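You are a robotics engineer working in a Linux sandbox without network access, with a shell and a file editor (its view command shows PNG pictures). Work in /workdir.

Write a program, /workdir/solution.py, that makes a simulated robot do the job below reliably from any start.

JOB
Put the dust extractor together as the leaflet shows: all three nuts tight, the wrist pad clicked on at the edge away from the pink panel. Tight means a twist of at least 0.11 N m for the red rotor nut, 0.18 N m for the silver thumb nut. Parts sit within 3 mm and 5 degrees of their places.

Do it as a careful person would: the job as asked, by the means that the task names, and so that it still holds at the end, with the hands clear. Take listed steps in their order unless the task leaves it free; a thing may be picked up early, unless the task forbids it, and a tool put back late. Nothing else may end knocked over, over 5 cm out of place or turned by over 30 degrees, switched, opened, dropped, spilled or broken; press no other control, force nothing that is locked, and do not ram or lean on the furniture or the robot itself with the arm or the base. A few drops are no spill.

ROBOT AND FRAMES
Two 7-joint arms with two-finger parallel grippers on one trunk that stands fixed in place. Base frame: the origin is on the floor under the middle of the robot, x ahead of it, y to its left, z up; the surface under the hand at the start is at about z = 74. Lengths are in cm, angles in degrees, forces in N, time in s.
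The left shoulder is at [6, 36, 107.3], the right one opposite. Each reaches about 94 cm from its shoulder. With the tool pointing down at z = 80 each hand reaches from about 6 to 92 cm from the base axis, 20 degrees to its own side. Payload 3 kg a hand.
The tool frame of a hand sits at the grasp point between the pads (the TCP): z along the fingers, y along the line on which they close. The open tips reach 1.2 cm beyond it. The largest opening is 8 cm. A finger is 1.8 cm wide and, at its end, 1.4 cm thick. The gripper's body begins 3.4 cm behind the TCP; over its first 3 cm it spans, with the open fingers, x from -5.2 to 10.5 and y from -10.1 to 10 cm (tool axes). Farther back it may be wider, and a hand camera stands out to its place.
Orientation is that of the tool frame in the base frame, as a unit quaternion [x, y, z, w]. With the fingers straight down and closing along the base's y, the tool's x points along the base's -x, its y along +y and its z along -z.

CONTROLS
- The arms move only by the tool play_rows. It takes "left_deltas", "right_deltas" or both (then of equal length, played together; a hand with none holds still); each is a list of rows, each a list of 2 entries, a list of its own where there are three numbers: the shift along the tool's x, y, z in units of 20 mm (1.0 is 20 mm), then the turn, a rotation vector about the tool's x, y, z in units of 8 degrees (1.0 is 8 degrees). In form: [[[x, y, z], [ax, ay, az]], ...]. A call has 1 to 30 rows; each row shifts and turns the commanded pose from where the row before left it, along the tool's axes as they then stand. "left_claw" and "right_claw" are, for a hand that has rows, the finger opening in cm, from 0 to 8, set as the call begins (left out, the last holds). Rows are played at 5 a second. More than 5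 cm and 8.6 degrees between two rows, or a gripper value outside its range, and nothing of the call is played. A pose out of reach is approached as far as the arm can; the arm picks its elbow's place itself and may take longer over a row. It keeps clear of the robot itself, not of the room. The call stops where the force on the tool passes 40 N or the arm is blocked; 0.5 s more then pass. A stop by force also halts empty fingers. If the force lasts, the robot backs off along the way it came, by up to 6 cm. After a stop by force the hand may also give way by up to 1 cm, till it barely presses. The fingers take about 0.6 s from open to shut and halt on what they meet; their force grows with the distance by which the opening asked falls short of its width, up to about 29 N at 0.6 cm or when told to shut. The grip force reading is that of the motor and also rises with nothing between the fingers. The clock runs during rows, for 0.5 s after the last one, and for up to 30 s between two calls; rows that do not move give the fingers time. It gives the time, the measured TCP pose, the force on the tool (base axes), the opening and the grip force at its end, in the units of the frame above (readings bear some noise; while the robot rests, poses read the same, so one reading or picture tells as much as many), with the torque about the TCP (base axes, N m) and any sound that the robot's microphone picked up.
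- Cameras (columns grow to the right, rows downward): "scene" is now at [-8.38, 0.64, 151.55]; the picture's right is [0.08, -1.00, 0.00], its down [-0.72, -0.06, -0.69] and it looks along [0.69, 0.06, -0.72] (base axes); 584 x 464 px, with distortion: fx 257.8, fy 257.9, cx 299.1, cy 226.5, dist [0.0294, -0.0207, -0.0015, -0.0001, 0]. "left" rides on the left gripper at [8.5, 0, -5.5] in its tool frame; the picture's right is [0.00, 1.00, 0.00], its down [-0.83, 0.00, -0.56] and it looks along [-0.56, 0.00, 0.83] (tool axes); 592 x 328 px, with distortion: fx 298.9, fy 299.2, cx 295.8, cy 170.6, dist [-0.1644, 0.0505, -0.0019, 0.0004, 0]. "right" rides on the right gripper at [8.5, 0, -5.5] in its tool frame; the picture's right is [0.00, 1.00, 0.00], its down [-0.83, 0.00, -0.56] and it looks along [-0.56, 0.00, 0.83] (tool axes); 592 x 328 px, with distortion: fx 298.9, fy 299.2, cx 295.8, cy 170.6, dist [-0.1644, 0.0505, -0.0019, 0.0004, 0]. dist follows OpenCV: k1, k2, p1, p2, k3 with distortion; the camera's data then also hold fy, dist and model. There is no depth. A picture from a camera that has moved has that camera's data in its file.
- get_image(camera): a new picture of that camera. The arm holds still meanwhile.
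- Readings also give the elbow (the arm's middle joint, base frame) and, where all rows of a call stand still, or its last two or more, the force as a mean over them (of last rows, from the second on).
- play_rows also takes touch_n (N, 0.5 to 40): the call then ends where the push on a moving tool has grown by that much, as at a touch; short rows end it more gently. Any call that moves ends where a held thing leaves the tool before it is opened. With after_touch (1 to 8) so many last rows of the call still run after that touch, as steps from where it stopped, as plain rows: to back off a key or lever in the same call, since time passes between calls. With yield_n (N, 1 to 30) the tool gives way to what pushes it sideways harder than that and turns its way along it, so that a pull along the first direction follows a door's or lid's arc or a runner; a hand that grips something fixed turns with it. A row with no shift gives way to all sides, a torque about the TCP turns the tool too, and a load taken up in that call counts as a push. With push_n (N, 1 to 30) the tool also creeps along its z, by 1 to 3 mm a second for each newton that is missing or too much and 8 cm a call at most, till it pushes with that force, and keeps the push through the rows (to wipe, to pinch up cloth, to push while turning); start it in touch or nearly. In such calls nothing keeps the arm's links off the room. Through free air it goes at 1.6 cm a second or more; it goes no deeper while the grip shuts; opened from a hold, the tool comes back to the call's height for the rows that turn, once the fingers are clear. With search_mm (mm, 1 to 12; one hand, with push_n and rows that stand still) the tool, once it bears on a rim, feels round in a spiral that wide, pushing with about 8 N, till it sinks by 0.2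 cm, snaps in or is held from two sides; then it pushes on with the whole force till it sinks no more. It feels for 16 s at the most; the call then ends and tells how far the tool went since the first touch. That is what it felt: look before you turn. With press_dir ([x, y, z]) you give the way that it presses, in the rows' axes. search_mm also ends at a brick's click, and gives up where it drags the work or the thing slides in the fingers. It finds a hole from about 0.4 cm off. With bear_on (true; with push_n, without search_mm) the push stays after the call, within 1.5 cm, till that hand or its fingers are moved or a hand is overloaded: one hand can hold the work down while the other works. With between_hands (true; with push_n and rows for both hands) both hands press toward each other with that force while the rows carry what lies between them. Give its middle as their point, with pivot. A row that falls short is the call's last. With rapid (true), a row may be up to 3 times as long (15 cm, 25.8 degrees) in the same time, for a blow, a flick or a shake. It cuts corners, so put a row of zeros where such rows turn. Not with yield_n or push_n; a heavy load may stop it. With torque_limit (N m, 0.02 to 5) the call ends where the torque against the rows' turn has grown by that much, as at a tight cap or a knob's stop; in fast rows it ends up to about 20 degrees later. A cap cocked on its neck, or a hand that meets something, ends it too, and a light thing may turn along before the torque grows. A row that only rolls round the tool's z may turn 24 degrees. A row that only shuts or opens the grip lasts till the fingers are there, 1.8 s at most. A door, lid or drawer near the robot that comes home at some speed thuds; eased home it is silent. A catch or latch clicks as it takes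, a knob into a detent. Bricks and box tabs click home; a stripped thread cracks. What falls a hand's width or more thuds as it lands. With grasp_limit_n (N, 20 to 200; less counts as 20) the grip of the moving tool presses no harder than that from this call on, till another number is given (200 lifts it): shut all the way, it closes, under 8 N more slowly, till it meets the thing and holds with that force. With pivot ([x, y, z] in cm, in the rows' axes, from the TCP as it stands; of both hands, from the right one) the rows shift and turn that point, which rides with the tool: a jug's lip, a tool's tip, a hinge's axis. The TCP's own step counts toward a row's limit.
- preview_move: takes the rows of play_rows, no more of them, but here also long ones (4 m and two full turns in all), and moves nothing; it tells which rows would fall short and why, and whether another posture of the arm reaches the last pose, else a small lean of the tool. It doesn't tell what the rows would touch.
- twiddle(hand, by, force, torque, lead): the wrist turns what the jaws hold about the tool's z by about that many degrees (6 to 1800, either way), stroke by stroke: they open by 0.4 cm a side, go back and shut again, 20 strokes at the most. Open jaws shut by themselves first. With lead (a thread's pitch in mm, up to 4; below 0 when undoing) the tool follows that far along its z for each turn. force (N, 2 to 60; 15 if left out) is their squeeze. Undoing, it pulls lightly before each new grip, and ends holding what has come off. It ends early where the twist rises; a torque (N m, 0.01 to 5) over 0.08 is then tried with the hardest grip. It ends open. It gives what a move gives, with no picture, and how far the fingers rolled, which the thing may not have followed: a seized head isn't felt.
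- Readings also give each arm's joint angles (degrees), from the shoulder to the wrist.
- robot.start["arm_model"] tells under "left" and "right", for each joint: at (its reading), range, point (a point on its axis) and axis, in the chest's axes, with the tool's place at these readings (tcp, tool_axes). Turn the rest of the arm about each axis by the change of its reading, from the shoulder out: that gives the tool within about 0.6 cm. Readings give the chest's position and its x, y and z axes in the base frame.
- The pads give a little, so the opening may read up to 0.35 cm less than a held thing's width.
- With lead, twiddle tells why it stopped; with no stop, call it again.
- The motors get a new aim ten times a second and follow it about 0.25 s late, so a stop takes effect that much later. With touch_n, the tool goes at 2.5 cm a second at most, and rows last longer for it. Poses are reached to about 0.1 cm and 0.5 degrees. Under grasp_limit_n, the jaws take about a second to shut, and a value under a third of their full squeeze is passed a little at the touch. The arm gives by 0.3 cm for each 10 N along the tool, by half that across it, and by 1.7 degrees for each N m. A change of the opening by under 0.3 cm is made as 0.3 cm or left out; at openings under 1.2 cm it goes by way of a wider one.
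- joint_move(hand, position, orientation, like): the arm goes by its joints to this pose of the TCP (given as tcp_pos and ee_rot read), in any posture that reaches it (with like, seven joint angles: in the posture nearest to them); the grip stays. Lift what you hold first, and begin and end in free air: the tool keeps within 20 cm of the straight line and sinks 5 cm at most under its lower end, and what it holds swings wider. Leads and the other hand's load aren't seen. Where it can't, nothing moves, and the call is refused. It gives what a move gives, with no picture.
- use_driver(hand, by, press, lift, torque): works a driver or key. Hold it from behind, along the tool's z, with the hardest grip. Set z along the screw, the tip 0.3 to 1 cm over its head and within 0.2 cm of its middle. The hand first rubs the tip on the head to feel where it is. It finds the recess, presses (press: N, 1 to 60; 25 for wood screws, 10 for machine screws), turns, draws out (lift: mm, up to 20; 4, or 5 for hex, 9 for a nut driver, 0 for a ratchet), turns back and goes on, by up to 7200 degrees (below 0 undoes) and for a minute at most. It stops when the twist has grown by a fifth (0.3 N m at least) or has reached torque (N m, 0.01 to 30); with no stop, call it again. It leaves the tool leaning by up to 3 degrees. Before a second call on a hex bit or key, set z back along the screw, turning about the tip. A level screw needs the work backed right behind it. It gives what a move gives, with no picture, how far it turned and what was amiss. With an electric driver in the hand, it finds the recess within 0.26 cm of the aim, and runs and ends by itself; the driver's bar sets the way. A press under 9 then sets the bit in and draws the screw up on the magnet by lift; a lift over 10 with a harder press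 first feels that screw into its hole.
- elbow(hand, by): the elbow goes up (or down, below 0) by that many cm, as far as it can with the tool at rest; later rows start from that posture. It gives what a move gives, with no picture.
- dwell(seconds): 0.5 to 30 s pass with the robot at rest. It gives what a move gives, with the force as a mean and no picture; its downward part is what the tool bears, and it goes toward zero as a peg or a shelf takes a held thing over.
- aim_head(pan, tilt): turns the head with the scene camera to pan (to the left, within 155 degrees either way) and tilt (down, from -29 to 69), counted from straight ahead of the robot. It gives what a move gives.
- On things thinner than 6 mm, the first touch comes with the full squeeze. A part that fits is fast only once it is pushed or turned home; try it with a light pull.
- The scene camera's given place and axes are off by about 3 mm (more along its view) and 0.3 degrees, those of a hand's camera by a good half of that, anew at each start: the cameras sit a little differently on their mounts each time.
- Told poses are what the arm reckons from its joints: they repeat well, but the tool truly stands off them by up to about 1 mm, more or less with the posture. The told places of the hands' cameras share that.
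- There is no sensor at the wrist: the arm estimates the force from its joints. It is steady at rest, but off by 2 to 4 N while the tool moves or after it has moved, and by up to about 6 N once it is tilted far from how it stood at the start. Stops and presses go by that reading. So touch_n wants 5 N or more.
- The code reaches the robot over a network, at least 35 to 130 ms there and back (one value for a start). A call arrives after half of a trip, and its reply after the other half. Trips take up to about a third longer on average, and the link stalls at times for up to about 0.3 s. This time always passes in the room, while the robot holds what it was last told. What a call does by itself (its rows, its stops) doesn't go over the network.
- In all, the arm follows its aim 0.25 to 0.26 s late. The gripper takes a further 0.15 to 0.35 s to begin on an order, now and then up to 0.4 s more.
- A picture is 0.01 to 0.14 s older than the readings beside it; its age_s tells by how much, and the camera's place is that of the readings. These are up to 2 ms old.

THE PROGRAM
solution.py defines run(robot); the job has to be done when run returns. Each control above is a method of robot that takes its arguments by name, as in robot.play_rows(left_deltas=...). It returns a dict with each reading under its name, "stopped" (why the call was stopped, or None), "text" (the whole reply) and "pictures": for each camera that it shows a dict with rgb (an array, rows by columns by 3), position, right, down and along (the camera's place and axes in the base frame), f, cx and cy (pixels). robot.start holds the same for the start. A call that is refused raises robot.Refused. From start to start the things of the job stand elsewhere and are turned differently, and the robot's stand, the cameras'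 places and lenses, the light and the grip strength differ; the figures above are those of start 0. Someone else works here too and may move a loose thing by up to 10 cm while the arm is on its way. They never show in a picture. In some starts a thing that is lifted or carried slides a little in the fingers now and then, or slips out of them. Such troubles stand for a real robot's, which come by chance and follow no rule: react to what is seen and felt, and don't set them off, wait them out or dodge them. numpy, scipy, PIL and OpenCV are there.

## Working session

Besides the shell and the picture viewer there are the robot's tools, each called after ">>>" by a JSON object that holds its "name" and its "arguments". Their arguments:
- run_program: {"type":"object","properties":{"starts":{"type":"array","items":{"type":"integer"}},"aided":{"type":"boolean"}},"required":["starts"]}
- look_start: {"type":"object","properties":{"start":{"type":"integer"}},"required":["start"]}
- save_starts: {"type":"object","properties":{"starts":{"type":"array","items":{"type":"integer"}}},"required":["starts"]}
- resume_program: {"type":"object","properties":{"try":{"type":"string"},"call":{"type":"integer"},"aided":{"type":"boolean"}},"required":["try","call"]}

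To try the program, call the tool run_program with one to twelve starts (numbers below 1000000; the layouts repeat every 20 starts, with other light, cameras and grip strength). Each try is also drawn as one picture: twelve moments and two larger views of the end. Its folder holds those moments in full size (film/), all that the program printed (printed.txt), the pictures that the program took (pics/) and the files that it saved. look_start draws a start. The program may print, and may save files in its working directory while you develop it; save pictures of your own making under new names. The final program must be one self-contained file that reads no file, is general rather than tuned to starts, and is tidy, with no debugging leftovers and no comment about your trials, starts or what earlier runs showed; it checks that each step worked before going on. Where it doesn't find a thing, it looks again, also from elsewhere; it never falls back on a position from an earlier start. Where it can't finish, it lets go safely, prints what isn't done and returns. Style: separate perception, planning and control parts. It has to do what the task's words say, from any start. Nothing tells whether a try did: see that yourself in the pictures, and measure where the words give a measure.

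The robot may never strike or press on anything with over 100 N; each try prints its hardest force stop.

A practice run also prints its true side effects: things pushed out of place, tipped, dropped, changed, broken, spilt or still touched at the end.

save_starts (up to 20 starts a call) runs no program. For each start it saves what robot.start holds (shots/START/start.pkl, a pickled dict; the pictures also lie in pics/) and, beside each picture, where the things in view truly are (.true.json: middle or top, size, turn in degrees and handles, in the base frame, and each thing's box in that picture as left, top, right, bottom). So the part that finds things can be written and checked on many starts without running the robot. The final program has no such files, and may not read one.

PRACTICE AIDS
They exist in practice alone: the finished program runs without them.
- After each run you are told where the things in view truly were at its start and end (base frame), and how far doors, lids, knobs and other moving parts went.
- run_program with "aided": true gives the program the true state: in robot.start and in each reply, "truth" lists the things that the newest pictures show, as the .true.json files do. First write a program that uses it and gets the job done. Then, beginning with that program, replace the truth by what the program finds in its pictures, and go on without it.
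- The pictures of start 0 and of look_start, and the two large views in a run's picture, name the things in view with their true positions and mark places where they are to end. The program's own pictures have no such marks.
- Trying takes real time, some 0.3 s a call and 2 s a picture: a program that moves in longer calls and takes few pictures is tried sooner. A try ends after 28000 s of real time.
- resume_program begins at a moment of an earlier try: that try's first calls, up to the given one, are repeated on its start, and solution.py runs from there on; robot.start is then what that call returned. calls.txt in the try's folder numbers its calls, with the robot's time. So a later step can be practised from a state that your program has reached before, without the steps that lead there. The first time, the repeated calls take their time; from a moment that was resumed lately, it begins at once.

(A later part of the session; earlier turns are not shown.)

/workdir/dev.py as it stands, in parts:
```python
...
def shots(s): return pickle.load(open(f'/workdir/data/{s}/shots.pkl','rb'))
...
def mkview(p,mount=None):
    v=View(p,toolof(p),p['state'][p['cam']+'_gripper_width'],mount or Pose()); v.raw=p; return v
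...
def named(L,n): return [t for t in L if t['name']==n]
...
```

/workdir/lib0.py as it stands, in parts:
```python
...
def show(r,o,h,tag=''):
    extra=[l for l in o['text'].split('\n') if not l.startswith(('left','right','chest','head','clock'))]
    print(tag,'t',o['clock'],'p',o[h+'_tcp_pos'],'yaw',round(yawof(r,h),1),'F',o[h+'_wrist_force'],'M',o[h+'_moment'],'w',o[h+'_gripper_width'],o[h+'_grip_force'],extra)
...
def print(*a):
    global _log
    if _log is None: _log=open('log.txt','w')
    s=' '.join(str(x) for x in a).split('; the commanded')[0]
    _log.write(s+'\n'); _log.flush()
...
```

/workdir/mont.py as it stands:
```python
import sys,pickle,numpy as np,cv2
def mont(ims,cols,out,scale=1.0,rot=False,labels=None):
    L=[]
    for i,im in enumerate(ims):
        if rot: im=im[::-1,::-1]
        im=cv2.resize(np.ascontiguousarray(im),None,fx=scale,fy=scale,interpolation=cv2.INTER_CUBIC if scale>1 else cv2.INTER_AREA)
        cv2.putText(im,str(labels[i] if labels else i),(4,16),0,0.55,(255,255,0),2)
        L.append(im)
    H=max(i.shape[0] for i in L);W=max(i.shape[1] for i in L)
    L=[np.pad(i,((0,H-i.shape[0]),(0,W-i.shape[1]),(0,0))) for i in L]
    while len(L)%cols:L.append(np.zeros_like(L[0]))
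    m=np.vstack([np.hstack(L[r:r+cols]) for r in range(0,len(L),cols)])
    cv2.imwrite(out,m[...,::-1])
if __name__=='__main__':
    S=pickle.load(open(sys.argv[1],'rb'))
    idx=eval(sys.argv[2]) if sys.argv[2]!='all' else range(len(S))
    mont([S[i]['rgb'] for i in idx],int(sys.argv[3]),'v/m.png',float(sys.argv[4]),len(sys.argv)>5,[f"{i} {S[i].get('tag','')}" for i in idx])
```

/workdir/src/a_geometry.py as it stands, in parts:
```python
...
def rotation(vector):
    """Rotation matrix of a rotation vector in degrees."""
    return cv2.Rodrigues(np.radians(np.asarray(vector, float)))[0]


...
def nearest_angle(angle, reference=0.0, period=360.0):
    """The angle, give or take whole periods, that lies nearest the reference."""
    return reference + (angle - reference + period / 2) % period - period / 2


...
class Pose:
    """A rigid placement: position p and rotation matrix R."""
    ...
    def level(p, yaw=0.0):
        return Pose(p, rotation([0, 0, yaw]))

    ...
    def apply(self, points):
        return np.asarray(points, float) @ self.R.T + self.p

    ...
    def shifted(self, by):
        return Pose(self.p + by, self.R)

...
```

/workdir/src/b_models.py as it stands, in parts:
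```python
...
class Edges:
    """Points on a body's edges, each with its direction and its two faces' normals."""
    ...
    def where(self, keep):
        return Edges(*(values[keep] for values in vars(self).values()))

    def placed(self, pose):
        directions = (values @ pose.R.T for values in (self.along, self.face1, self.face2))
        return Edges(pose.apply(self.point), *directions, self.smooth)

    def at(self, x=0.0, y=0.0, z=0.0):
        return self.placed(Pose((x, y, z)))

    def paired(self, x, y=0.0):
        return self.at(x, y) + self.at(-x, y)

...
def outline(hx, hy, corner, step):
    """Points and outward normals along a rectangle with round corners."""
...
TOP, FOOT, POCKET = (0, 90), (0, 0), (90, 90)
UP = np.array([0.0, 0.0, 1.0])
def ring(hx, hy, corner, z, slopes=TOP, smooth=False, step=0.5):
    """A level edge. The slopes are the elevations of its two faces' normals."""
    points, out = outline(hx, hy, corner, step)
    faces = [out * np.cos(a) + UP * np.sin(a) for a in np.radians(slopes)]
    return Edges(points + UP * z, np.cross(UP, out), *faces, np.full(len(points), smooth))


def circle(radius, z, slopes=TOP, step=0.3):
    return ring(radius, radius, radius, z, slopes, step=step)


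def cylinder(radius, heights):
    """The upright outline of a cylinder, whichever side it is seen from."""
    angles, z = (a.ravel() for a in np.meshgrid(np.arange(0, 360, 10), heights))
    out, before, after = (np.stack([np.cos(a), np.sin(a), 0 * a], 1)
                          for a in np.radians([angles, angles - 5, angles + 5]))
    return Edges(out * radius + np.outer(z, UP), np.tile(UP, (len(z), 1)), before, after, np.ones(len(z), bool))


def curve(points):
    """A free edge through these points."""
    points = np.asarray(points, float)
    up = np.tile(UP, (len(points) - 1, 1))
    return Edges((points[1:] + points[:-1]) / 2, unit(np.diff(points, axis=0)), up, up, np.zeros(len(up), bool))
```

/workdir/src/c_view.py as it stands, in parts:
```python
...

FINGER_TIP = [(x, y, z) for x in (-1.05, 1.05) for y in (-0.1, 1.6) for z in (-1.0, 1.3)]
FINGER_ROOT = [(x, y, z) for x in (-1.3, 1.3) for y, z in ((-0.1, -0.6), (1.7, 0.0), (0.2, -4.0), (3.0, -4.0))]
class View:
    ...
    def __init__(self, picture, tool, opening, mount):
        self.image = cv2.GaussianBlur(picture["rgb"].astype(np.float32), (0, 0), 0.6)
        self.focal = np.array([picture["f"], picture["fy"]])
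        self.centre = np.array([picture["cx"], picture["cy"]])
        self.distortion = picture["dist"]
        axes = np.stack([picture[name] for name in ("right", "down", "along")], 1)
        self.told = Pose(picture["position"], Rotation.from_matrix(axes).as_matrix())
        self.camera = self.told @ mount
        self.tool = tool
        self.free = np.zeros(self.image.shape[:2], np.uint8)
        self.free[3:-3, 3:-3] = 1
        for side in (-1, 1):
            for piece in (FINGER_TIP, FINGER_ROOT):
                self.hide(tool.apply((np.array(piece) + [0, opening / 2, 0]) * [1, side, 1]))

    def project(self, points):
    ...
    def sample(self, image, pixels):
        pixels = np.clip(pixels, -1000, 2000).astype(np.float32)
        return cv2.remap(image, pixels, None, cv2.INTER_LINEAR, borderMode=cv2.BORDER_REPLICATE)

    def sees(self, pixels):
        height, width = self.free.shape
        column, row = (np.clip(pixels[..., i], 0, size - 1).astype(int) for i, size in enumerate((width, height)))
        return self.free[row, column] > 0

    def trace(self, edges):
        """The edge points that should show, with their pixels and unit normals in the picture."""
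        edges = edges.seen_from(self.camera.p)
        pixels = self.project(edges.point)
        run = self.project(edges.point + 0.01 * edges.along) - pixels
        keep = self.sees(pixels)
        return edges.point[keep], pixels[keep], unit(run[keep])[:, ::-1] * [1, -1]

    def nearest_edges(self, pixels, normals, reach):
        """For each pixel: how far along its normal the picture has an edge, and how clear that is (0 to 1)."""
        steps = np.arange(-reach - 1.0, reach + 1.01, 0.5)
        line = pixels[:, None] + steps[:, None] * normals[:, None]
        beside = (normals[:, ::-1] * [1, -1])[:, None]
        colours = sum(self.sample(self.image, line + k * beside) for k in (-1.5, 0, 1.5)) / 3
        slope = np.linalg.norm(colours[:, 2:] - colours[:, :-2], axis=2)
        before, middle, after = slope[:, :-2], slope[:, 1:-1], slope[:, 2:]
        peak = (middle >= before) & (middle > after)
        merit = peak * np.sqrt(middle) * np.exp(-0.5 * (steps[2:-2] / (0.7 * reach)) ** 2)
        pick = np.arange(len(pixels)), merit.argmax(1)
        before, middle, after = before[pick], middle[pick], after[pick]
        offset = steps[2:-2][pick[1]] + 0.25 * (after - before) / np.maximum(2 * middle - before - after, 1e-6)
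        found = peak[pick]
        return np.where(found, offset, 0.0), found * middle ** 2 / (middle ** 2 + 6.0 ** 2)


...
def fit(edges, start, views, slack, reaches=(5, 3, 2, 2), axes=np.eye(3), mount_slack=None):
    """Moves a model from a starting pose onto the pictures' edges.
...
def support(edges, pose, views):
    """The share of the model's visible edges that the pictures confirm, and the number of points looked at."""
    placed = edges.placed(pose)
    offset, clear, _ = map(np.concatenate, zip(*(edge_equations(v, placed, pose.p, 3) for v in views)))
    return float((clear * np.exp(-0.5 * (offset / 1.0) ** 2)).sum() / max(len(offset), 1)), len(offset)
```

View /workdir/v/m.png

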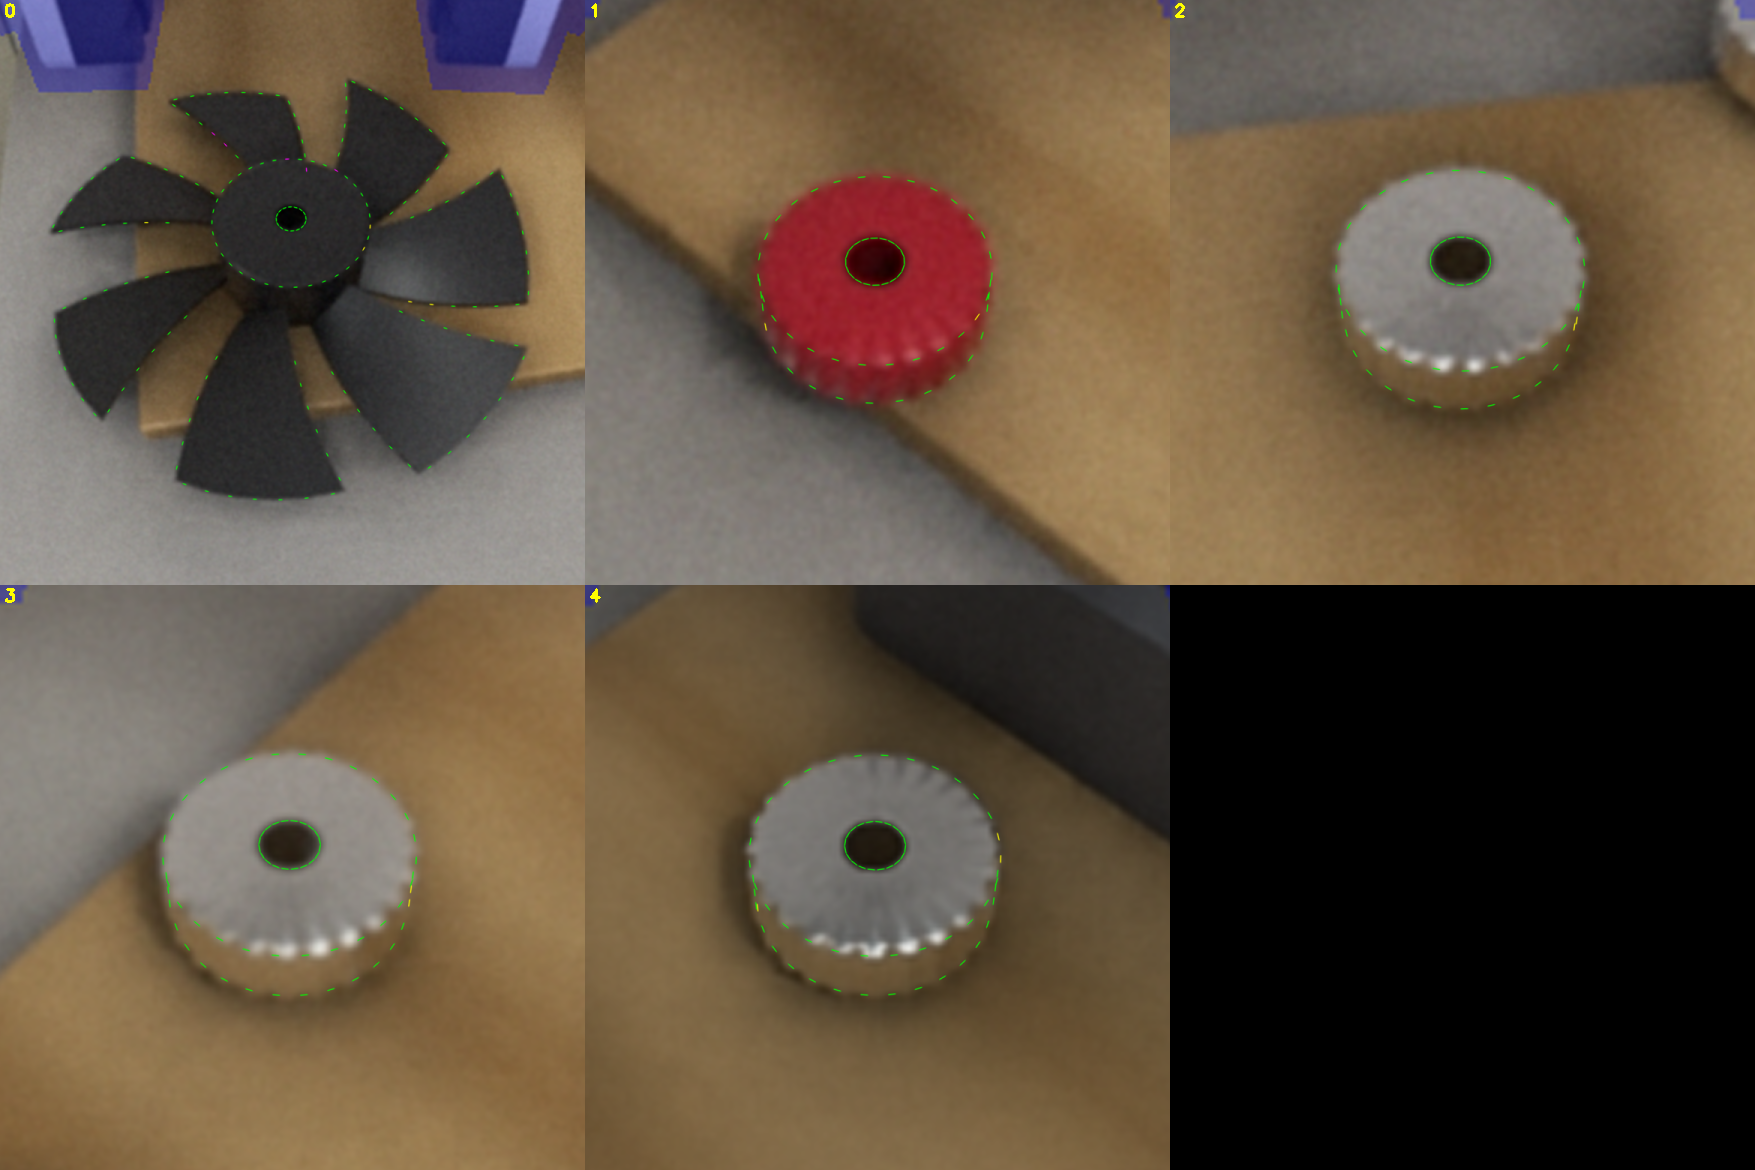

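```bash
cd /workdir; python3 - <<'E'
s=open('src/b_models.py').read()
s=s.replace('''    faces = [out * np.cos(a) + UP * np.sin(a) for a in np.radians(slopes)]
    return Edges(points + UP * z, np.cross(UP, out), *faces, np.full(len(points), smooth))
''','''    faces = [out * np.cos(a) + UP * np.sin(a) for a in np.radians(slopes)]
    along = np.cross(UP, -out if slopes == POCKET else out)
    return Edges(points + UP * z, along, *faces, np.full(len(points), smooth))
''').replace('''"""A level edge. The slopes are the elevations of its two faces' normals."""''','''"""A level edge, with the body on its left. The slopes are the elevations of its faces' normals."""''')
s+='''

def rotor_blades():
    def polar(radius, angle, z):
        return np.stack(np.broadcast_arrays(radius * np.cos(np.radians(angle)), radius * np.sin(np.radians(angle)), z), 1)

    out = np.linspace(0.25, 1, 7)
    radius, sweep = 1.7 + 3.9 * out, -11.9 + 13.8 * out
    across = np.linspace(0, 1, 8)
    blade = (curve(polar(radius, sweep, 0.12))
             + curve(polar(5.6, sweep[-1] + 34.8 * across, 0.13 + 0.88 * across))
             + curve(polar(radius, sweep + 35, 0.93 + 0.08 * out)[::-1]))
    return sum((blade.placed(Pose.level((0, 0, 0), 360 / 7 * k)) for k in range(1, 7)), blade)


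def nut_edges(radius, low, high, top):
    rim = circle(radius, high, step=0.25) + circle(radius - 0.02, low, (0, -90), step=0.25)
    return rim + cylinder(radius, np.linspace(low + 0.15, high - 0.15, 3)) + circle(0.31, top, POCKET)


def cartridge_edges():
    windows = ring(1.11, 5.81, 0, 1.26, POCKET, step=0.4).paired(1.41)
    behind_tab = (abs(windows.point[:, 0]) < 1) & (abs(windows.point[:, 1]) < 3)
    return ring(2.79, 6.09, 0, 1.26, step=0.4) + windows.where(~behind_tab)


def grille_edges():
    slots = ring(5.99, 4.7, 0, 0.28, POCKET).at(0, -1.3)
    return (ring(9, 7, 0.85, 0.28) + slots.where(abs(slots.along[:, 1]) > 0.9) + circle(0.33, 0.28, POCKET).paired(STUD_X)
            + circle(0.87, 1.52).at(0, -0.5))


def pad_edges():
    edges = ring(5.45, 1.5, 0, 0, FOOT, step=0.3)
    for slope in range(-30, 90, 10):
        inset, z = 0.9 * (1 - np.cos(np.radians(slope))), 1.4 + 0.9 * np.sin(np.radians(slope))
        edges += ring(5.51 - inset, 1.61 - inset, max(0.74 - inset, 0.11), z, (slope - 5, slope + 5), True, 0.3)
    return edges


@dataclass(eq=False)
class Kind:
    """What a kind of part looks like and how it is held."""
    name: str
    size: tuple            # half length, half width and height
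    period: float          # the turn after which it looks the same; 0 if it is round
    edges: Edges           # all edges worth fitting
    contour: Edges         # the edges across which its tint falls off
    tint: tuple            # weights of log red, green and blue that set it off from its surroundings
    spots: list            # points that have its colour
    colour: tuple          # the ranges of lightness, red over green and blue over green at these points
    grip: tuple = None     # where the TCP holds it
    heading: float = None  # the hand's heading on it, give or take half a turn; None if any will do
    width: float = 0.0     # the opening that reads when it is held
    opening: float = 0.0   # the opening with which the fingers come and go

    @property
    def radius(self):
        return self.size[0] if self.size[0] == self.size[1] else np.hypot(*self.size[:2])

    def corners(self):
        """Points whose hull encloses the part."""
        hx, hy, height = self.size
        points, _ = outline(hx + 0.1, hy + 0.1, hx + 0.1 if hx == hy else 0.7, 1.0)
        return np.vstack([points, points + UP * self.contour.point[:, 2].max()])


def spots(xs, ys, z):
    return [(x * i, y * j, z) for x in xs for y in ys for i in (-1, 1) for j in (-1, 1)]


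STUD_X, STUD_TOP, SHAFT_TOP, BOARD_THICKNESS = 7.6, 9.2, 4.4, 0.8
LIGHT, DARK, ANY = (0, 0, 1), (-0.5, -0.5, 0), (-9, 9)
NEUTRAL = ((-0.25, 0.3), (-0.3, 0.25))
HOUSING_TOP = ring(9, 7, 0.88, 4.53) + circle(6.05, 4.53, POCKET, 0.5)
HOUSING_FOOT = ring(9, 7, 0.88, 0.26, FOOT)
FRAME_TOP = ring(8.98, 6.98, 0.82, 2.75)

HOUSING = Kind(
    "housing", (9, 7, 4.6), 180,
    HOUSING_TOP + HOUSING_FOOT + cylinder(0.3, np.arange(5.2, 9, 0.4)).paired(STUD_X), HOUSING_TOP,
    LIGHT, spots((5.5, 7.5), (4, 6), 4.53), ((-0.2, 9), *NEUTRAL), (0, 0, 4.2), None, 0.55, 2.5)
ROTOR = Kind(
    "rotor", (5.6, 5.6, 1.9), 360 / 7,
    rotor_blades() + circle(1.7, 1.89) + circle(0.32, 1.89, POCKET), rotor_blades(),
    DARK, spots((0.5, 1), (0.5, 1), 1.89), ((-9, -0.45), ANY, ANY), (0, 0, 2.3), None, 3.3, 5.0)
RED_NUT = Kind(
    "red nut", (1.25, 1.25, 1.1), 0,
    nut_edges(1.245, 0.27, 1.03, 1.11), circle(1.245, 0.8),
    (1, -1, 0), spots((0.4, 0.7), (0.4, 0.7), 1.05), (ANY, (0.7, 9), (-0.2, 0.9)), (0, 0, 1.3), None, 2.38, 4.2)
SILVER_NUT = Kind(
    "silver nut", (1.3, 1.3, 1.3), 0,
    nut_edges(1.3, 0.44, 1.23, 1.31), circle(1.3, 1.23) + circle(0.31, 1.3, POCKET, 0.06),
    LIGHT, spots((0.4, 0.7), (0.4, 0.7), 1.25), ((-0.8, 9), *NEUTRAL), (0, 0, 1.4), None, 2.47, 4.2)
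FRAME = Kind(
    "frame", (9, 7, 2.8), 180,
    FRAME_TOP + ring(8.98, 6.98, 0.82, 0, FOOT) + ring(2.91, 6.2, 0, 2.75, POCKET).paired(3.31)
    + circle(0.35, 2.75, POCKET).paired(STUD_X), FRAME_TOP,
    DARK, spots((7, 8.3), (2, 4, 6), 2.75), ((-9, -0.2), *NEUTRAL), (0, 0, 2.2), 90, 0.77, 2.6)
CARTRIDGE = Kind(
    "cartridge", (2.8, 6.1, 2.4), 180,
    cartridge_edges() + ring(2.79, 6.09, 0, 0, FOOT, step=0.4), cartridge_edges(),
    (-1, 0, 1), spots((0.1, 2.65), (4, 5), 1.26), (ANY, (-9, -0.15), (0.05, 9)), (0, 0, 2.6), 90, 0.53, 2.2)
GRILLE = Kind(
    "grille", (9, 7, 1.6), 180,
    grille_edges(), ring(9, 7, 0.85, 0.28),
    (1, -2, 1), spots((7, 8.3), (2, 4, 6), 0.28), ((-0.6, 9), (0.05, 0.6), (-0.3, 0.15)), (0, -0.5, 1.62), 90, 1.71, 3.6)
PAD = Kind(
    "wrist pad", (5.5, 1.6, 2.3), 180,
    pad_edges(), ring(5.4, 1.55, 0.7, 1.6, step=0.3),
    (1, -2, 1), spots((1, 3, 4.5), (0.5,), 2.3), (ANY, (0.3, 1.2), (0.25, 1.2)), (0, 0, 1.5), 0, 3.15, 4.8)
'''
open('src/b_models.py','w').write(s)
E
cat > src/d_search.py <<'E'


def candidates(kind, view, floor, count, centre=None, radius=60.0):
    """Rough level poses at which the picture has the kind's contour, found in a top view of it."""
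    cell = np.clip(kind.size[1] / 12, 0.1, 0.3)
    height = kind.contour.point[:, 2].mean()
    centre = view.camera.p if centre is None else centre
    margin = int(kind.radius / cell) + 2
    low = np.maximum(centre[:2] - radius, WORKSPACE[0]) - margin * cell
    high = np.minimum(centre[:2] + radius, WORKSPACE[1]) + margin * cell
    if np.any(high - low < (2 * margin + 2) * cell):
        return []
    x, y = np.meshgrid(*(np.arange(a, b, cell) for a, b in zip(low, high)), indexing="ij")
    pixels = view.project(np.stack([x, y, np.full_like(x, floor + height)], -1))
    tint = np.log(view.image + 8) @ np.float32(kind.tint)
    blur = 0.4 * cell * view.focal[0] / max(view.camera.p[2] - floor, 10)
    top = view.sample(cv2.GaussianBlur(tint, (0, 0), blur), pixels)
    slope = np.stack(np.gradient(top), -1)
    slope *= view.sees(pixels)[..., None] / np.sqrt((slope ** 2).sum(-1, keepdims=True) + 0.04 ** 2)
    slope = cv2.GaussianBlur(slope.astype(np.float32), (0, 0), 0.8)

    yaws = np.arange(0, kind.period, 40 / kind.radius) if kind.period else np.zeros(1)
    scores = []
    for yaw in yaws:
        contour = kind.contour.placed(Pose.level((0, 0, 0), yaw))
        template = np.zeros((2 * margin + 1, 2 * margin + 1, 2), np.float32)
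        rows, columns = (np.round(contour.point[:, :2] / cell).astype(int) + margin).T
        np.add.at(template, (rows, columns), np.cross(UP, contour.along)[:, :2] / len(rows))
        scores.append(cv2.matchTemplate(slope, template, cv2.TM_CCORR))
    best, turn = np.max(scores, 0), np.argmax(scores, 0)
    peaks = np.argwhere((best == ndimage.maximum_filter(best, int(kind.size[1] / cell) | 1)) & (best > 0.12))
    peaks = sorted(map(tuple, peaks), key=lambda peak: -best[peak])[:count]
    return [Pose.level([*(low + (np.array(peak) + margin) * cell), floor], yaws[turn[peak]]) for peak in peaks]


def grid(*spans):
    """All combinations of evenly spaced values; each span is (half range, count)."""
    values = [np.linspace(-half, half, count) if count > 1 else [0.0] for half, count in spans]
    return np.stack(np.meshgrid(*values), -1).reshape(-1, len(spans))


def scan(edges, start, view, shifts, turns, blur, pivot=(0, 0, 0)):
    """Tries all these shifts and turns about a pivot in the body. Returns each turn's best pose, best first."""
    field = view.edge_field(blur)
    ranked = []
    for turn in turns:
        R = rotation(turn) @ start.R
        pose = Pose(start.apply(pivot) - R @ pivot, R)
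        points, pixels, normals = view.trace(edges.placed(pose))
        if len(points) < 10:
            continue
        every = len(points) // 90 + 1
        points, (nx, ny) = points[::every], normals[::every].T
        sampled = view.sample(field, view.project(points + shifts[:, None]))
        scores = (sampled[..., 0] * (nx * nx - ny * ny) + sampled[..., 1] * 2 * nx * ny).mean(1)
        ranked.append((scores.max(), pose.shifted(shifts[scores.argmax()])))
    return [pose for _, pose in sorted(ranked, key=lambda entry: -entry[0])]


def colour_of(points, views):
    """Median lightness, red over green and blue over green, as logarithms, at the points that show."""
    colours = []
    for view in views:
        pixels = view.project(points)
        rgb = np.log(view.sample(view.image, pixels[None])[0] + 8)[view.sees(pixels)]
        colours += [(c.mean() - view.lightness, c[0] - c[1], c[2] - c[1]) for c in rgb]
    return np.median(colours, 0) if colours else None


def merit(kind, pose, views, edges=None):
    """How sure it is that such a part lies at this pose: 0 to 1."""
    share, points = support(edges or kind.edges, pose, views)
    colour = colour_of(pose.apply(kind.spots), views)
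    if colour is None:
        return 0.0
    low, high = np.array(kind.colour).T
    off_colour = np.maximum(np.maximum(low - colour, colour - high), 0).sum()
    return share * np.exp(-(off_colour / 0.2) ** 2) * min(1.0, points / 40)


NUT_LEANS = [(0, 0, 0)] + [lean * np.array([np.cos(a), np.sin(a), 0])
                           for lean, count in ((22, 8), (44, 14)) for a in np.arange(count) * 2 * np.pi / count]


def settle(kind, rough, view):
    """Turns a rough pose of a loose part into a fitted one."""
    ray = (view.camera.p - rough.p) / (view.camera.p - rough.p)[2]
    scale = view.focal[0] / np.linalg.norm(view.camera.p - rough.p)
    if kind.period:
        shifts, turns = grid((0.3, 5), (0.3, 5), (0, 1)), grid((0, 1), (0, 1), (25 / kind.radius, 7))
        slack, tries = (0.5, 0.5, 0.4, 3, 3, 3), 1
    else:
        shifts, turns = grid((0.6, 9), (0.6, 9), (0, 1)), NUT_LEANS
        slack, tries = (0.5, 0.5, 0.2, 10, 10, 0.01), 2
    shifts = np.vstack([shifts - drop * ray for drop in (0, BOARD_THICKNESS / 2, BOARD_THICKNESS)])
    starts = scan(kind.edges, rough, view, shifts, turns, 0.07 * scale, (0, 0, kind.size[2] / 2))[:tries]
    fits = [fit(kind.edges, start, [view], slack, (4, 3, 2, 2)) for start in starts]
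    return max(((merit(kind, pose, [view]), pose) for pose in fits), key=lambda entry: entry[0], default=(0.0, rough))
E
python3 - <<'E'
s=open('/workdir/src/c_view.py').read()
s=s.replace('''FINGER_TIP = [(x, y, z) for x in (-1.05, 1.05) for y in (-0.1, 1.6) for z in (-1.0, 1.3)]''','''TABLE = 74.0
WORKSPACE = np.array([[22.0, -62.0], [95.0, 62.0]])
FINGER_TIP = [(x, y, z) for x in (-1.05, 1.05) for y in (-0.12, 1.6) for z in (-1.0, 1.3)]''')
s=s.replace('''        self.tool = tool
''','''        self.tool = tool
        self.lightness = np.log(np.percentile(self.image.mean(2), 60) + 8)
        self.fields = {}
''')
s=s.replace('''    def trace(self, edges):''','''    def edge_field(self, blur):
        """The direction of the picture's edges, as the cosine and sine of twice their angle, blurred."""
        blur = max(1, round(2 * blur)) / 2
        if blur not in self.fields:
            gy, gx = np.gradient(self.image, axis=(0, 1))
            xx, yy, xy = (gx * gx).sum(2), (gy * gy).sum(2), (gx * gy).sum(2)
            field = np.stack([xx - yy, 2 * xy], -1) * (self.free / (xx + yy + 8.0 ** 2))[..., None]
            self.fields[blur] = cv2.GaussianBlur(field.astype(np.float32), (0, 0), blur)
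        return self.fields[blur]

    def trace(self, edges):''')
open('/workdir/src/c_view.py','w').write(s)
E
cat > t6.py <<'E'
from shp import *
import time
K={'extractor housing':HOUSING,'extractor rotor':ROTOR,'red rotor nut':RED_NUT,'silver thumb nut':SILVER_NUT,'filter frame':FRAME,'filter cartridge':CARTRIDGE,'extractor grille':GRILLE,'wrist pad':PAD}
names=sys.argv[1].split(',') 
for name,kind in K.items():
    if not any(n in name for n in names): continue
    t0=time.time(); rows=[]; fps=[]; cols=[]
    for s in range(20):
        S=shots(s); V=[mkview(S[i]) for i in range(4)]; T=named(S[3]['truth']+S[2]['truth']+S[1]['truth']+S[0]['truth'],name)
        T=list({tuple(t['centre']):t for t in T}.values())
        res=[]
        for vi,v in enumerate(V):
            for rank,c in enumerate(candidates(kind,v,74.0 if kind is HOUSING else 74.8,3 if kind.period else 10)):
                m,p=settle(kind,c,v); res.append((m,p,vi,rank))
        cen=lambda p:p.apply([0,0,kind.size[2]/2])[:2]
        for t in T:
            hit=[r for r in res if np.linalg.norm(cen(r[1])-t['centre'][:2])<0.9 and (not kind.period or abs(nearest_angle(r[1].yaw-t['yaw'],0,kind.period))<5)]
            if hit:
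                m,p,vi,rank=max(hit,key=lambda r:r[0]); rows.append((round(m,2),s,rank,round(np.linalg.norm(cen(p)-t['centre'][:2]),2),round(p.tilt),t['tilt'])); cols.append(colour_of(p.apply(kind.spots),[V[vi]]))
            else: rows.append((0,s,-1,0,0,t['tilt']))
        for m,p,vi,rank in res:
            if all(np.linalg.norm(cen(p)-t['centre'][:2])>1.5 for t in T): fps.append((round(m,2),s,vi,np.round(p.p,0).tolist()))
    print(name,'%.1fs/start'%((time.time()-t0)/20),'median',np.median([r[0] for r in rows]),'maxrank',max(r[2] for r in rows),'maxerr',max(r[3] for r in rows))
    print('  worst',[tuple(map(float,r)) for r in sorted(rows)[:5]]); print('  false',[(float(a),b,c,d) for a,b,c,d in sorted(fps)[::-1][:4]]); print('  colour',np.min(cols,0).round(2),np.max(cols,0).round(2))
E
(python3 t6.py housing,rotor\ nut,frame,pad > o1.txt 2>&1 &) ; python3 t6.py tor\ rotor,silver,cart,grille > o2.txt 2>&1; sleep 20; cat o1.txt o2.txt
```

```text
extractor rotor 0.6s/start median 0.85 maxrank 1 maxerr 0.54
  worst [(0.78, 12.0, 0.0, 0.24, 0.0, 0.0), (0.8, 6.0, 0.0, 0.21, 0.0, 0.0), (0.8, 15.0, 0.0, 0.19, 1.0, 0.0), (0.81, 0.0, 0.0, 0.12, 0.0, 0.0), (0.83, 3.0, 0.0, 0.1, 1.0, 0.0)]
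  false [(0.43, 5, 0, [54.0, -14.0, 75.0]), (0.41, 14, 2, [79.0, 13.0, 74.0]), (0.41, 0, 0, [56.0, -19.0, 74.0]), (0.4, 19, 2, [90.0, 13.0, 74.0])]
  colour [-1.05 -0.01 -0.07] [-0.64  0.12  0.03]
silver thumb nut 2.4s/start median 0.93 maxrank 5 maxerr 0.78
  worst [(0.0, 3.0, -1.0, 0.0, 0.0, 51.0), (0.71, 11.0, 5.0, 0.22, 32.0, 47.0), (0.78, 0.0, 1.0, 0.78, 30.0, 0.0), (0.81, 0.0, 0.0, 0.61, 30.0, 0.0), (0.85, 5.0, 1.0, 0.64, 27.0, 0.0)]
  false [(0.94, 13, 3, [93.0, -9.0, 74.0]), (0.88, 7, 0, [54.0, -21.0, 74.0]), (0.88, 5, 0, [57.0, -18.0, 74.0]), (0.88, 5, 0, [56.0, -18.0, 74.0])]
  colour [-0.19  0.01 -0.11] [0.21 0.14 0.  ]
filter cartridge 1.8s/start median 0.93 maxrank 2 maxerr 0.6
  worst [(0.83, 8.0, 0.0, 0.36, 1.0, 0.0), (0.84, 9.0, 1.0, 0.37, 4.0, 0.0), (0.85, 7.0, 0.0, 0.53, 6.0, 0.0), (0.85, 11.0, 1.0, 0.43, 5.0, 0.0), (0.86, 10.0, 0.0, 0.28, 5.0, 0.0)]
  false [(0.47, 9, 0, [57.0, -20.0, 74.0]), (0.43, 15, 3, [57.0, -31.0, 74.0]), (0.42, 10, 0, [64.0, -19.0, 75.0]), (0.25, 7, 0, [58.0, -19.0, 74.0])]
  colour [-0.14 -0.35  0.11] [ 0.25 -0.18  0.21]
extractor grille 1.8s/start median 0.845 maxrank 1 maxerr 0.55
  worst [(0.76, 11.0, 0.0, 0.22, 1.0, 0.0), (0.78, 17.0, 0.0, 0.15, 0.0, 0.0), (0.82, 6.0, 0.0, 0.22, 1.0, 0.0), (0.83, 3.0, 0.0, 0.25, 0.0, 0.0), (0.83, 10.0, 0.0, 0.04, 1.0, 0.0)]
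  false [(0.78, 14, 0, [75.0, 14.0, 75.0]), (0.67, 7, 0, [73.0, 18.0, 75.0]), (0.67, 0, 0, [78.0, -23.0, 74.0]), (0.66, 6, 1, [76.0, -33.0, 74.0])]
  colour [ 0.02  0.1  -0.14] [ 0.18  0.26 -0.06]
```

```bash
cd /workdir; sleep 15; cat o1.txt
```

```text
(no output)
```

```bash
cd /workdir; sleep 20; cat o1.txt; ps aux | grep t6 | head -3; nproc
```

```text
agent     3108  0.0  0.0   4320  2628 ?        S    19:29   0:00 grep t6
2
```

```bash
cd /workdir; sleep 30; cat o1.txt
```

```text
extractor housing 2.1s/start median 0.91 maxrank 0 maxerr 0.44
  worst [(0.87, 2.0, 0.0, 0.44, 0.0, 0.0), (0.87, 11.0, 0.0, 0.31, 0.0, 0.0), (0.89, 5.0, 0.0, 0.27, 0.0, 0.0), (0.89, 6.0, 0.0, 0.16, 0.0, 0.0), (0.89, 15.0, 0.0, 0.12, 0.0, 0.0)]
  false [(0.49, 7, 0, [66.0, -9.0, 74.0]), (0.48, 19, 3, [75.0, -31.0, 73.0]), (0.48, 14, 1, [52.0, -29.0, 73.0]), (0.48, 5, 3, [75.0, -26.0, 73.0])]
  colour [ 0.2  0.  -0.1] [ 0.54  0.13 -0.  ]
red rotor nut 2.3s/start median 0.885 maxrank 0 maxerr 0.4
  worst [(0.71, 8.0, 0.0, 0.28, 19.0, 43.0), (0.71, 18.0, 0.0, 0.31, 44.0, 45.0), (0.8, 7.0, 0.0, 0.31, 34.0, 38.0), (0.83, 1.0, 0.0, 0.35, 4.0, 0.0), (0.84, 0.0, 0.0, 0.32, 4.0, 0.0)]
  false [(0.59, 13, 3, [79.0, -55.0, 75.0]), (0.57, 13, 3, [78.0, -53.0, 75.0]), (0.55, 8, 3, [79.0, -49.0, 74.0]), (0.55, 3, 3, [84.0, -54.0, 75.0])]
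  colour [-0.74  1.    0.07] [-0.51  1.34  0.2 ]
filter frame 2.0s/start median 0.25 maxrank 0 maxerr 0.81
  worst [(0.0, 2.0, -1.0, 0.0, 0.0, 0.0), (0.0, 3.0, -1.0, 0.0, 0.0, 0.0), (0.0, 4.0, -1.0, 0.0, 0.0, 0.0), (0.0, 6.0, -1.0, 0.0, 0.0, 0.0), (0.0, 7.0, -1.0, 0.0, 0.0, 0.0)]
  false [(0.57, 2, 3, [78.0, 14.0, 74.0]), (0.56, 10, 3, [79.0, -31.0, 74.0]), (0.55, 18, 1, [51.0, -29.0, 74.0]), (0.54, 17, 3, [73.0, 18.0, 74.0])]
  colour [-0.56 -0.01 -0.02] [-0.42  0.05  0.05]
wrist pad 3.7s/start median 0.8 maxrank 0 maxerr 0.89
  worst [(0.0, 3.0, -1.0, 0.0, 0.0, 0.0), (0.0, 4.0, -1.0, 0.0, 0.0, 0.0), (0.0, 6.0, -1.0, 0.0, 0.0, 0.0), (0.0, 14.0, -1.0, 0.0, 0.0, 0.0), (0.69, 10.0, 0.0, 0.78, 3.0, 0.0)]
  false [(0.72, 19, 1, [54.0, -39.0, 74.0]), (0.67, 13, 3, [59.0, -58.0, 74.0]), (0.66, 13, 1, [59.0, -59.0, 74.0]), (0.64, 5, 3, [76.0, -59.0, 74.0])]
  colour [-0.22  0.32  0.28] [0.   0.49 0.35]
```

```bash
cd /workdir; python3 - <<'E'
s=open('src/c_view.py').read()
s=s.replace('''        colours = sum(self.sample(self.image, line + k * beside) for k in (-1.5, 0, 1.5)) / 3
        slope = np.linalg.norm(colours[:, 2:] - colours[:, :-2], axis=2)
''','''        left, centre, right = (self.sample(self.image, line + k * beside) for k in (-1.2, 0, 1.2))
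        colours = (left + centre + right) / 3
        slope = np.linalg.norm(colours[:, 2:] - colours[:, :-2], axis=2)
        sideways = np.linalg.norm(left - right, axis=2)[:, 2:-2] / 2.4
''').replace('''found * middle ** 2 / (middle ** 2 + 6.0 ** 2)''','''found * middle ** 2 / (middle ** 2 + (3 * sideways[pick]) ** 2 + 4.0 ** 2)''')
open('src/c_view.py','w').write(s)
s=open('src/d_search.py').read()
i=s.index('def settle')
s=s[:i]+'''def settle(kind, rough, view):
    """Turns a rough pose of a loose part into a fitted one, and says how sure that is."""
    towards = view.camera.p - rough.p
    scale = view.focal[0] / np.linalg.norm(towards)
    pivot = UP * kind.size[2] / 2
    if kind.period:
        yaws = grid((0, 1), (0, 1), (25 / kind.radius, 5))
        rough = next(iter(scan(kind.edges, rough, view, grid((1.5, 13), (1.5, 13), (0, 1)), yaws, 0.12 * scale)), rough)
        shifts, turns = grid((0.2, 5), (0.2, 5), (0, 1)), yaws / 2
        slack, tries = (0.5, 0.5, 0.4, 3, 3, 3), 1
    else:
        shifts, turns = grid((0.6, 9), (0.6, 9), (0, 1)), NUT_LEANS
        slack, tries = (0.5, 0.5, 0.2, 10, 10, 0.01), 2
    shifts = np.vstack([shifts - drop * towards / towards[2] for drop in (0, BOARD_THICKNESS / 2, BOARD_THICKNESS)])
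    starts = scan(kind.edges, rough, view, shifts, turns, 0.06 * scale, pivot)[:tries]
    fits = [fit(kind.edges, start, [view], slack, (4, 3, 2, 2)) for start in starts]
    return max(((merit(kind, pose, [view]), pose) for pose in fits), key=lambda entry: entry[0], default=(0.0, rough))
'''
s=s.replace('''    return share * np.exp(''','''    if not kind.period:
        bore = colour_of(pose.apply([UP * (kind.size[2] - 0.05)]), views)
        off_colour += 0.3 if bore is None else max(0.3 - (colour[0] - bore[0]), 0)
    return share * np.exp(''')
open('src/d_search.py','w').write(s)
s=open('src/b_models.py').read()
s=s.replace("+ circle(0.35, 2.75, POCKET).paired(STUD_X), FRAME_TOP,","+ circle(0.35, 2.75, POCKET).paired(STUD_X), ring(9.2, 7.2, 0.9, 1.6),")
s=s.replace("((-0.6, 9), (0.05, 0.6), (-0.3, 0.15))","((-0.35, 9), (0.08, 0.6), (-0.3, 0.15))")
open('src/b_models.py','w').write(s)
E
export OMP_NUM_THREADS=1 OPENBLAS_NUM_THREADS=1; sed -i '1a cv2.setNumThreads(1)' dev.py; (python3 t6.py rotor\ nut,frame,pad > o1.txt 2>&1 &  python3 t6.py housing,tor\ rotor,silver,cart,grille > o2.txt 2>&1; wait); cat o1.txt o2.txt
```

```text
red rotor nut 2.1s/start median 0.81 maxrank 0 maxerr 0.4
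  worst [(0.36, 8.0, 0.0, 0.33, 43.0, 43.0), (0.39, 18.0, 0.0, 0.32, 44.0, 45.0), (0.65, 7.0, 0.0, 0.31, 34.0, 38.0), (0.73, 0.0, 0.0, 0.32, 4.0, 0.0), (0.73, 1.0, 0.0, 0.35, 3.0, 0.0)]
  false [(0.03, 13, 3, [78.0, -53.0, 75.0]), (0.03, 8, 1, [61.0, -58.0, 75.0]), (0.02, 8, 3, [79.0, -49.0, 74.0]), (0.02, 3, 3, [84.0, -54.0, 75.0])]
  colour [-0.75  0.88  0.04] [-0.51  1.35  0.2 ]
filter frame 2.1s/start median 0.815 maxrank 1 maxerr 0.85
  worst [(0.0, 4.0, -1.0, 0.0, 0.0, 0.0), (0.0, 6.0, -1.0, 0.0, 0.0, 0.0), (0.0, 7.0, -1.0, 0.0, 0.0, 0.0), (0.0, 17.0, -1.0, 0.0, 0.0, 0.0), (0.45, 15.0, 0.0, 0.78, 0.0, 0.0)]
  false [(0.57, 17, 3, [74.0, 17.0, 74.0]), (0.52, 7, 3, [73.0, 15.0, 74.0]), (0.51, 16, 1, [63.0, -23.0, 74.0]), (0.5, 4, 3, [54.0, -31.0, 75.0])]
  colour [-0.71 -0.02 -0.04] [-0.39  0.08  0.05]
wrist pad 4.6s/start median 0.73 maxrank 0 maxerr 0.69
  worst [(0.0, 2.0, -1.0, 0.0, 0.0, 0.0), (0.0, 3.0, -1.0, 0.0, 0.0, 0.0), (0.0, 4.0, -1.0, 0.0, 0.0, 0.0), (0.0, 17.0, -1.0, 0.0, 0.0, 0.0), (0.0, 18.0, -1.0, 0.0, 0.0, 0.0)]
  false [(0.72, 14, 1, [54.0, -44.0, 75.0]), (0.72, 7, 1, [55.0, -44.0, 75.0]), (0.68, 7, 1, [55.0, -44.0, 75.0]), (0.64, 6, 1, [55.0, -45.0, 74.0])]
  colour [-0.22  0.32  0.19] [-0.    0.48  0.33]
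extractor housing 2.1s/start median 0.88 maxrank 0 maxerr 0.44
  worst [(0.82, 11.0, 0.0, 0.13, 0.0, 0.0), (0.83, 2.0, 0.0, 0.44, 0.0, 0.0), (0.84, 5.0, 0.0, 0.28, 0.0, 0.0), (0.84, 6.0, 0.0, 0.16, 0.0, 0.0), (0.84, 17.0, 0.0, 0.21, 0.0, 0.0)]
  false [(0.51, 7, 0, [66.0, -10.0, 74.0]), (0.46, 19, 1, [55.0, -30.0, 74.0]), (0.44, 12, 3, [71.0, -27.0, 73.0]), (0.43, 14, 1, [54.0, -40.0, 74.0])]
  colour [ 0.16  0.   -0.08] [ 0.5   0.09 -0.  ]
extractor rotor 0.7s/start median 0.76 maxrank 1 maxerr 0.55
  worst [(0.68, 12.0, 0.0, 0.24, 0.0, 0.0), (0.69, 0.0, 0.0, 0.12, 0.0, 0.0), (0.69, 15.0, 0.0, 0.21, 0.0, 0.0), (0.71, 6.0, 0.0, 0.2, 0.0, 0.0), (0.73, 18.0, 0.0, 0.03, 1.0, 0.0)]
  false [(0.26, 11, 0, [61.0, -23.0, 75.0]), (0.23, 9, 0, [62.0, -13.0, 74.0]), (0.22, 19, 0, [54.0, -19.0, 74.0]), (0.22, 18, 2, [70.0, 16.0, 75.0])]
  colour [-1.05 -0.01 -0.07] [-0.64  0.12  0.03]
silver thumb nut 2.0s/start median 0.88 maxrank 5 maxerr 0.76
  worst [(0.0, 3.0, -1.0, 0.0, 0.0, 51.0), (0.5, 11.0, 5.0, 0.23, 33.0, 47.0), (0.65, 0.0, 1.0, 0.76, 29.0, 0.0), (0.74, 0.0, 0.0, 0.58, 28.0, 0.0), (0.75, 5.0, 1.0, 0.63, 27.0, 0.0)]
  false [(0.61, 15, 1, [71.0, 19.0, 74.0]), (0.52, 6, 3, [74.0, 13.0, 74.0]), (0.44, 18, 2, [71.0, 9.0, 75.0]), (0.42, 2, 3, [71.0, 17.0, 75.0])]
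  colour [-0.19  0.01 -0.1 ] [0.21 0.14 0.  ]
filter cartridge 2.3s/start median 0.91 maxrank 2 maxerr 0.65
  worst [(0.78, 8.0, 0.0, 0.36, 1.0, 0.0), (0.78, 10.0, 0.0, 0.13, 4.0, 0.0), (0.81, 9.0, 1.0, 0.38, 4.0, 0.0), (0.81, 11.0, 1.0, 0.15, 0.0, 0.0), (0.82, 7.0, 0.0, 0.52, 6.0, 0.0)]
  false [(0.37, 15, 3, [57.0, -31.0, 75.0]), (0.22, 9, 0, [57.0, -20.0, 74.0]), (0.16, 7, 0, [57.0, -18.0, 74.0]), (0.14, 0, 0, [62.0, -20.0, 75.0])]
  colour [-0.14 -0.36  0.12] [ 0.25 -0.18  0.21]
extractor grille 1.9s/start median 0.815 maxrank 1 maxerr 0.51
  worst [(0.72, 17.0, 0.0, 0.15, 0.0, 0.0), (0.73, 11.0, 0.0, 0.22, 0.0, 0.0), (0.76, 10.0, 0.0, 0.04, 1.0, 0.0), (0.77, 2.0, 0.0, 0.38, 0.0, 0.0), (0.78, 6.0, 0.0, 0.22, 1.0, 0.0)]
  false [(0.59, 14, 1, [76.0, -33.0, 74.0]), (0.59, 6, 1, [76.0, -33.0, 75.0]), (0.58, 0, 0, [78.0, -24.0, 74.0]), (0.52, 16, 0, [65.0, 30.0, 75.0])]
  colour [ 0.02  0.1  -0.14] [ 0.18  0.26 -0.06]
```

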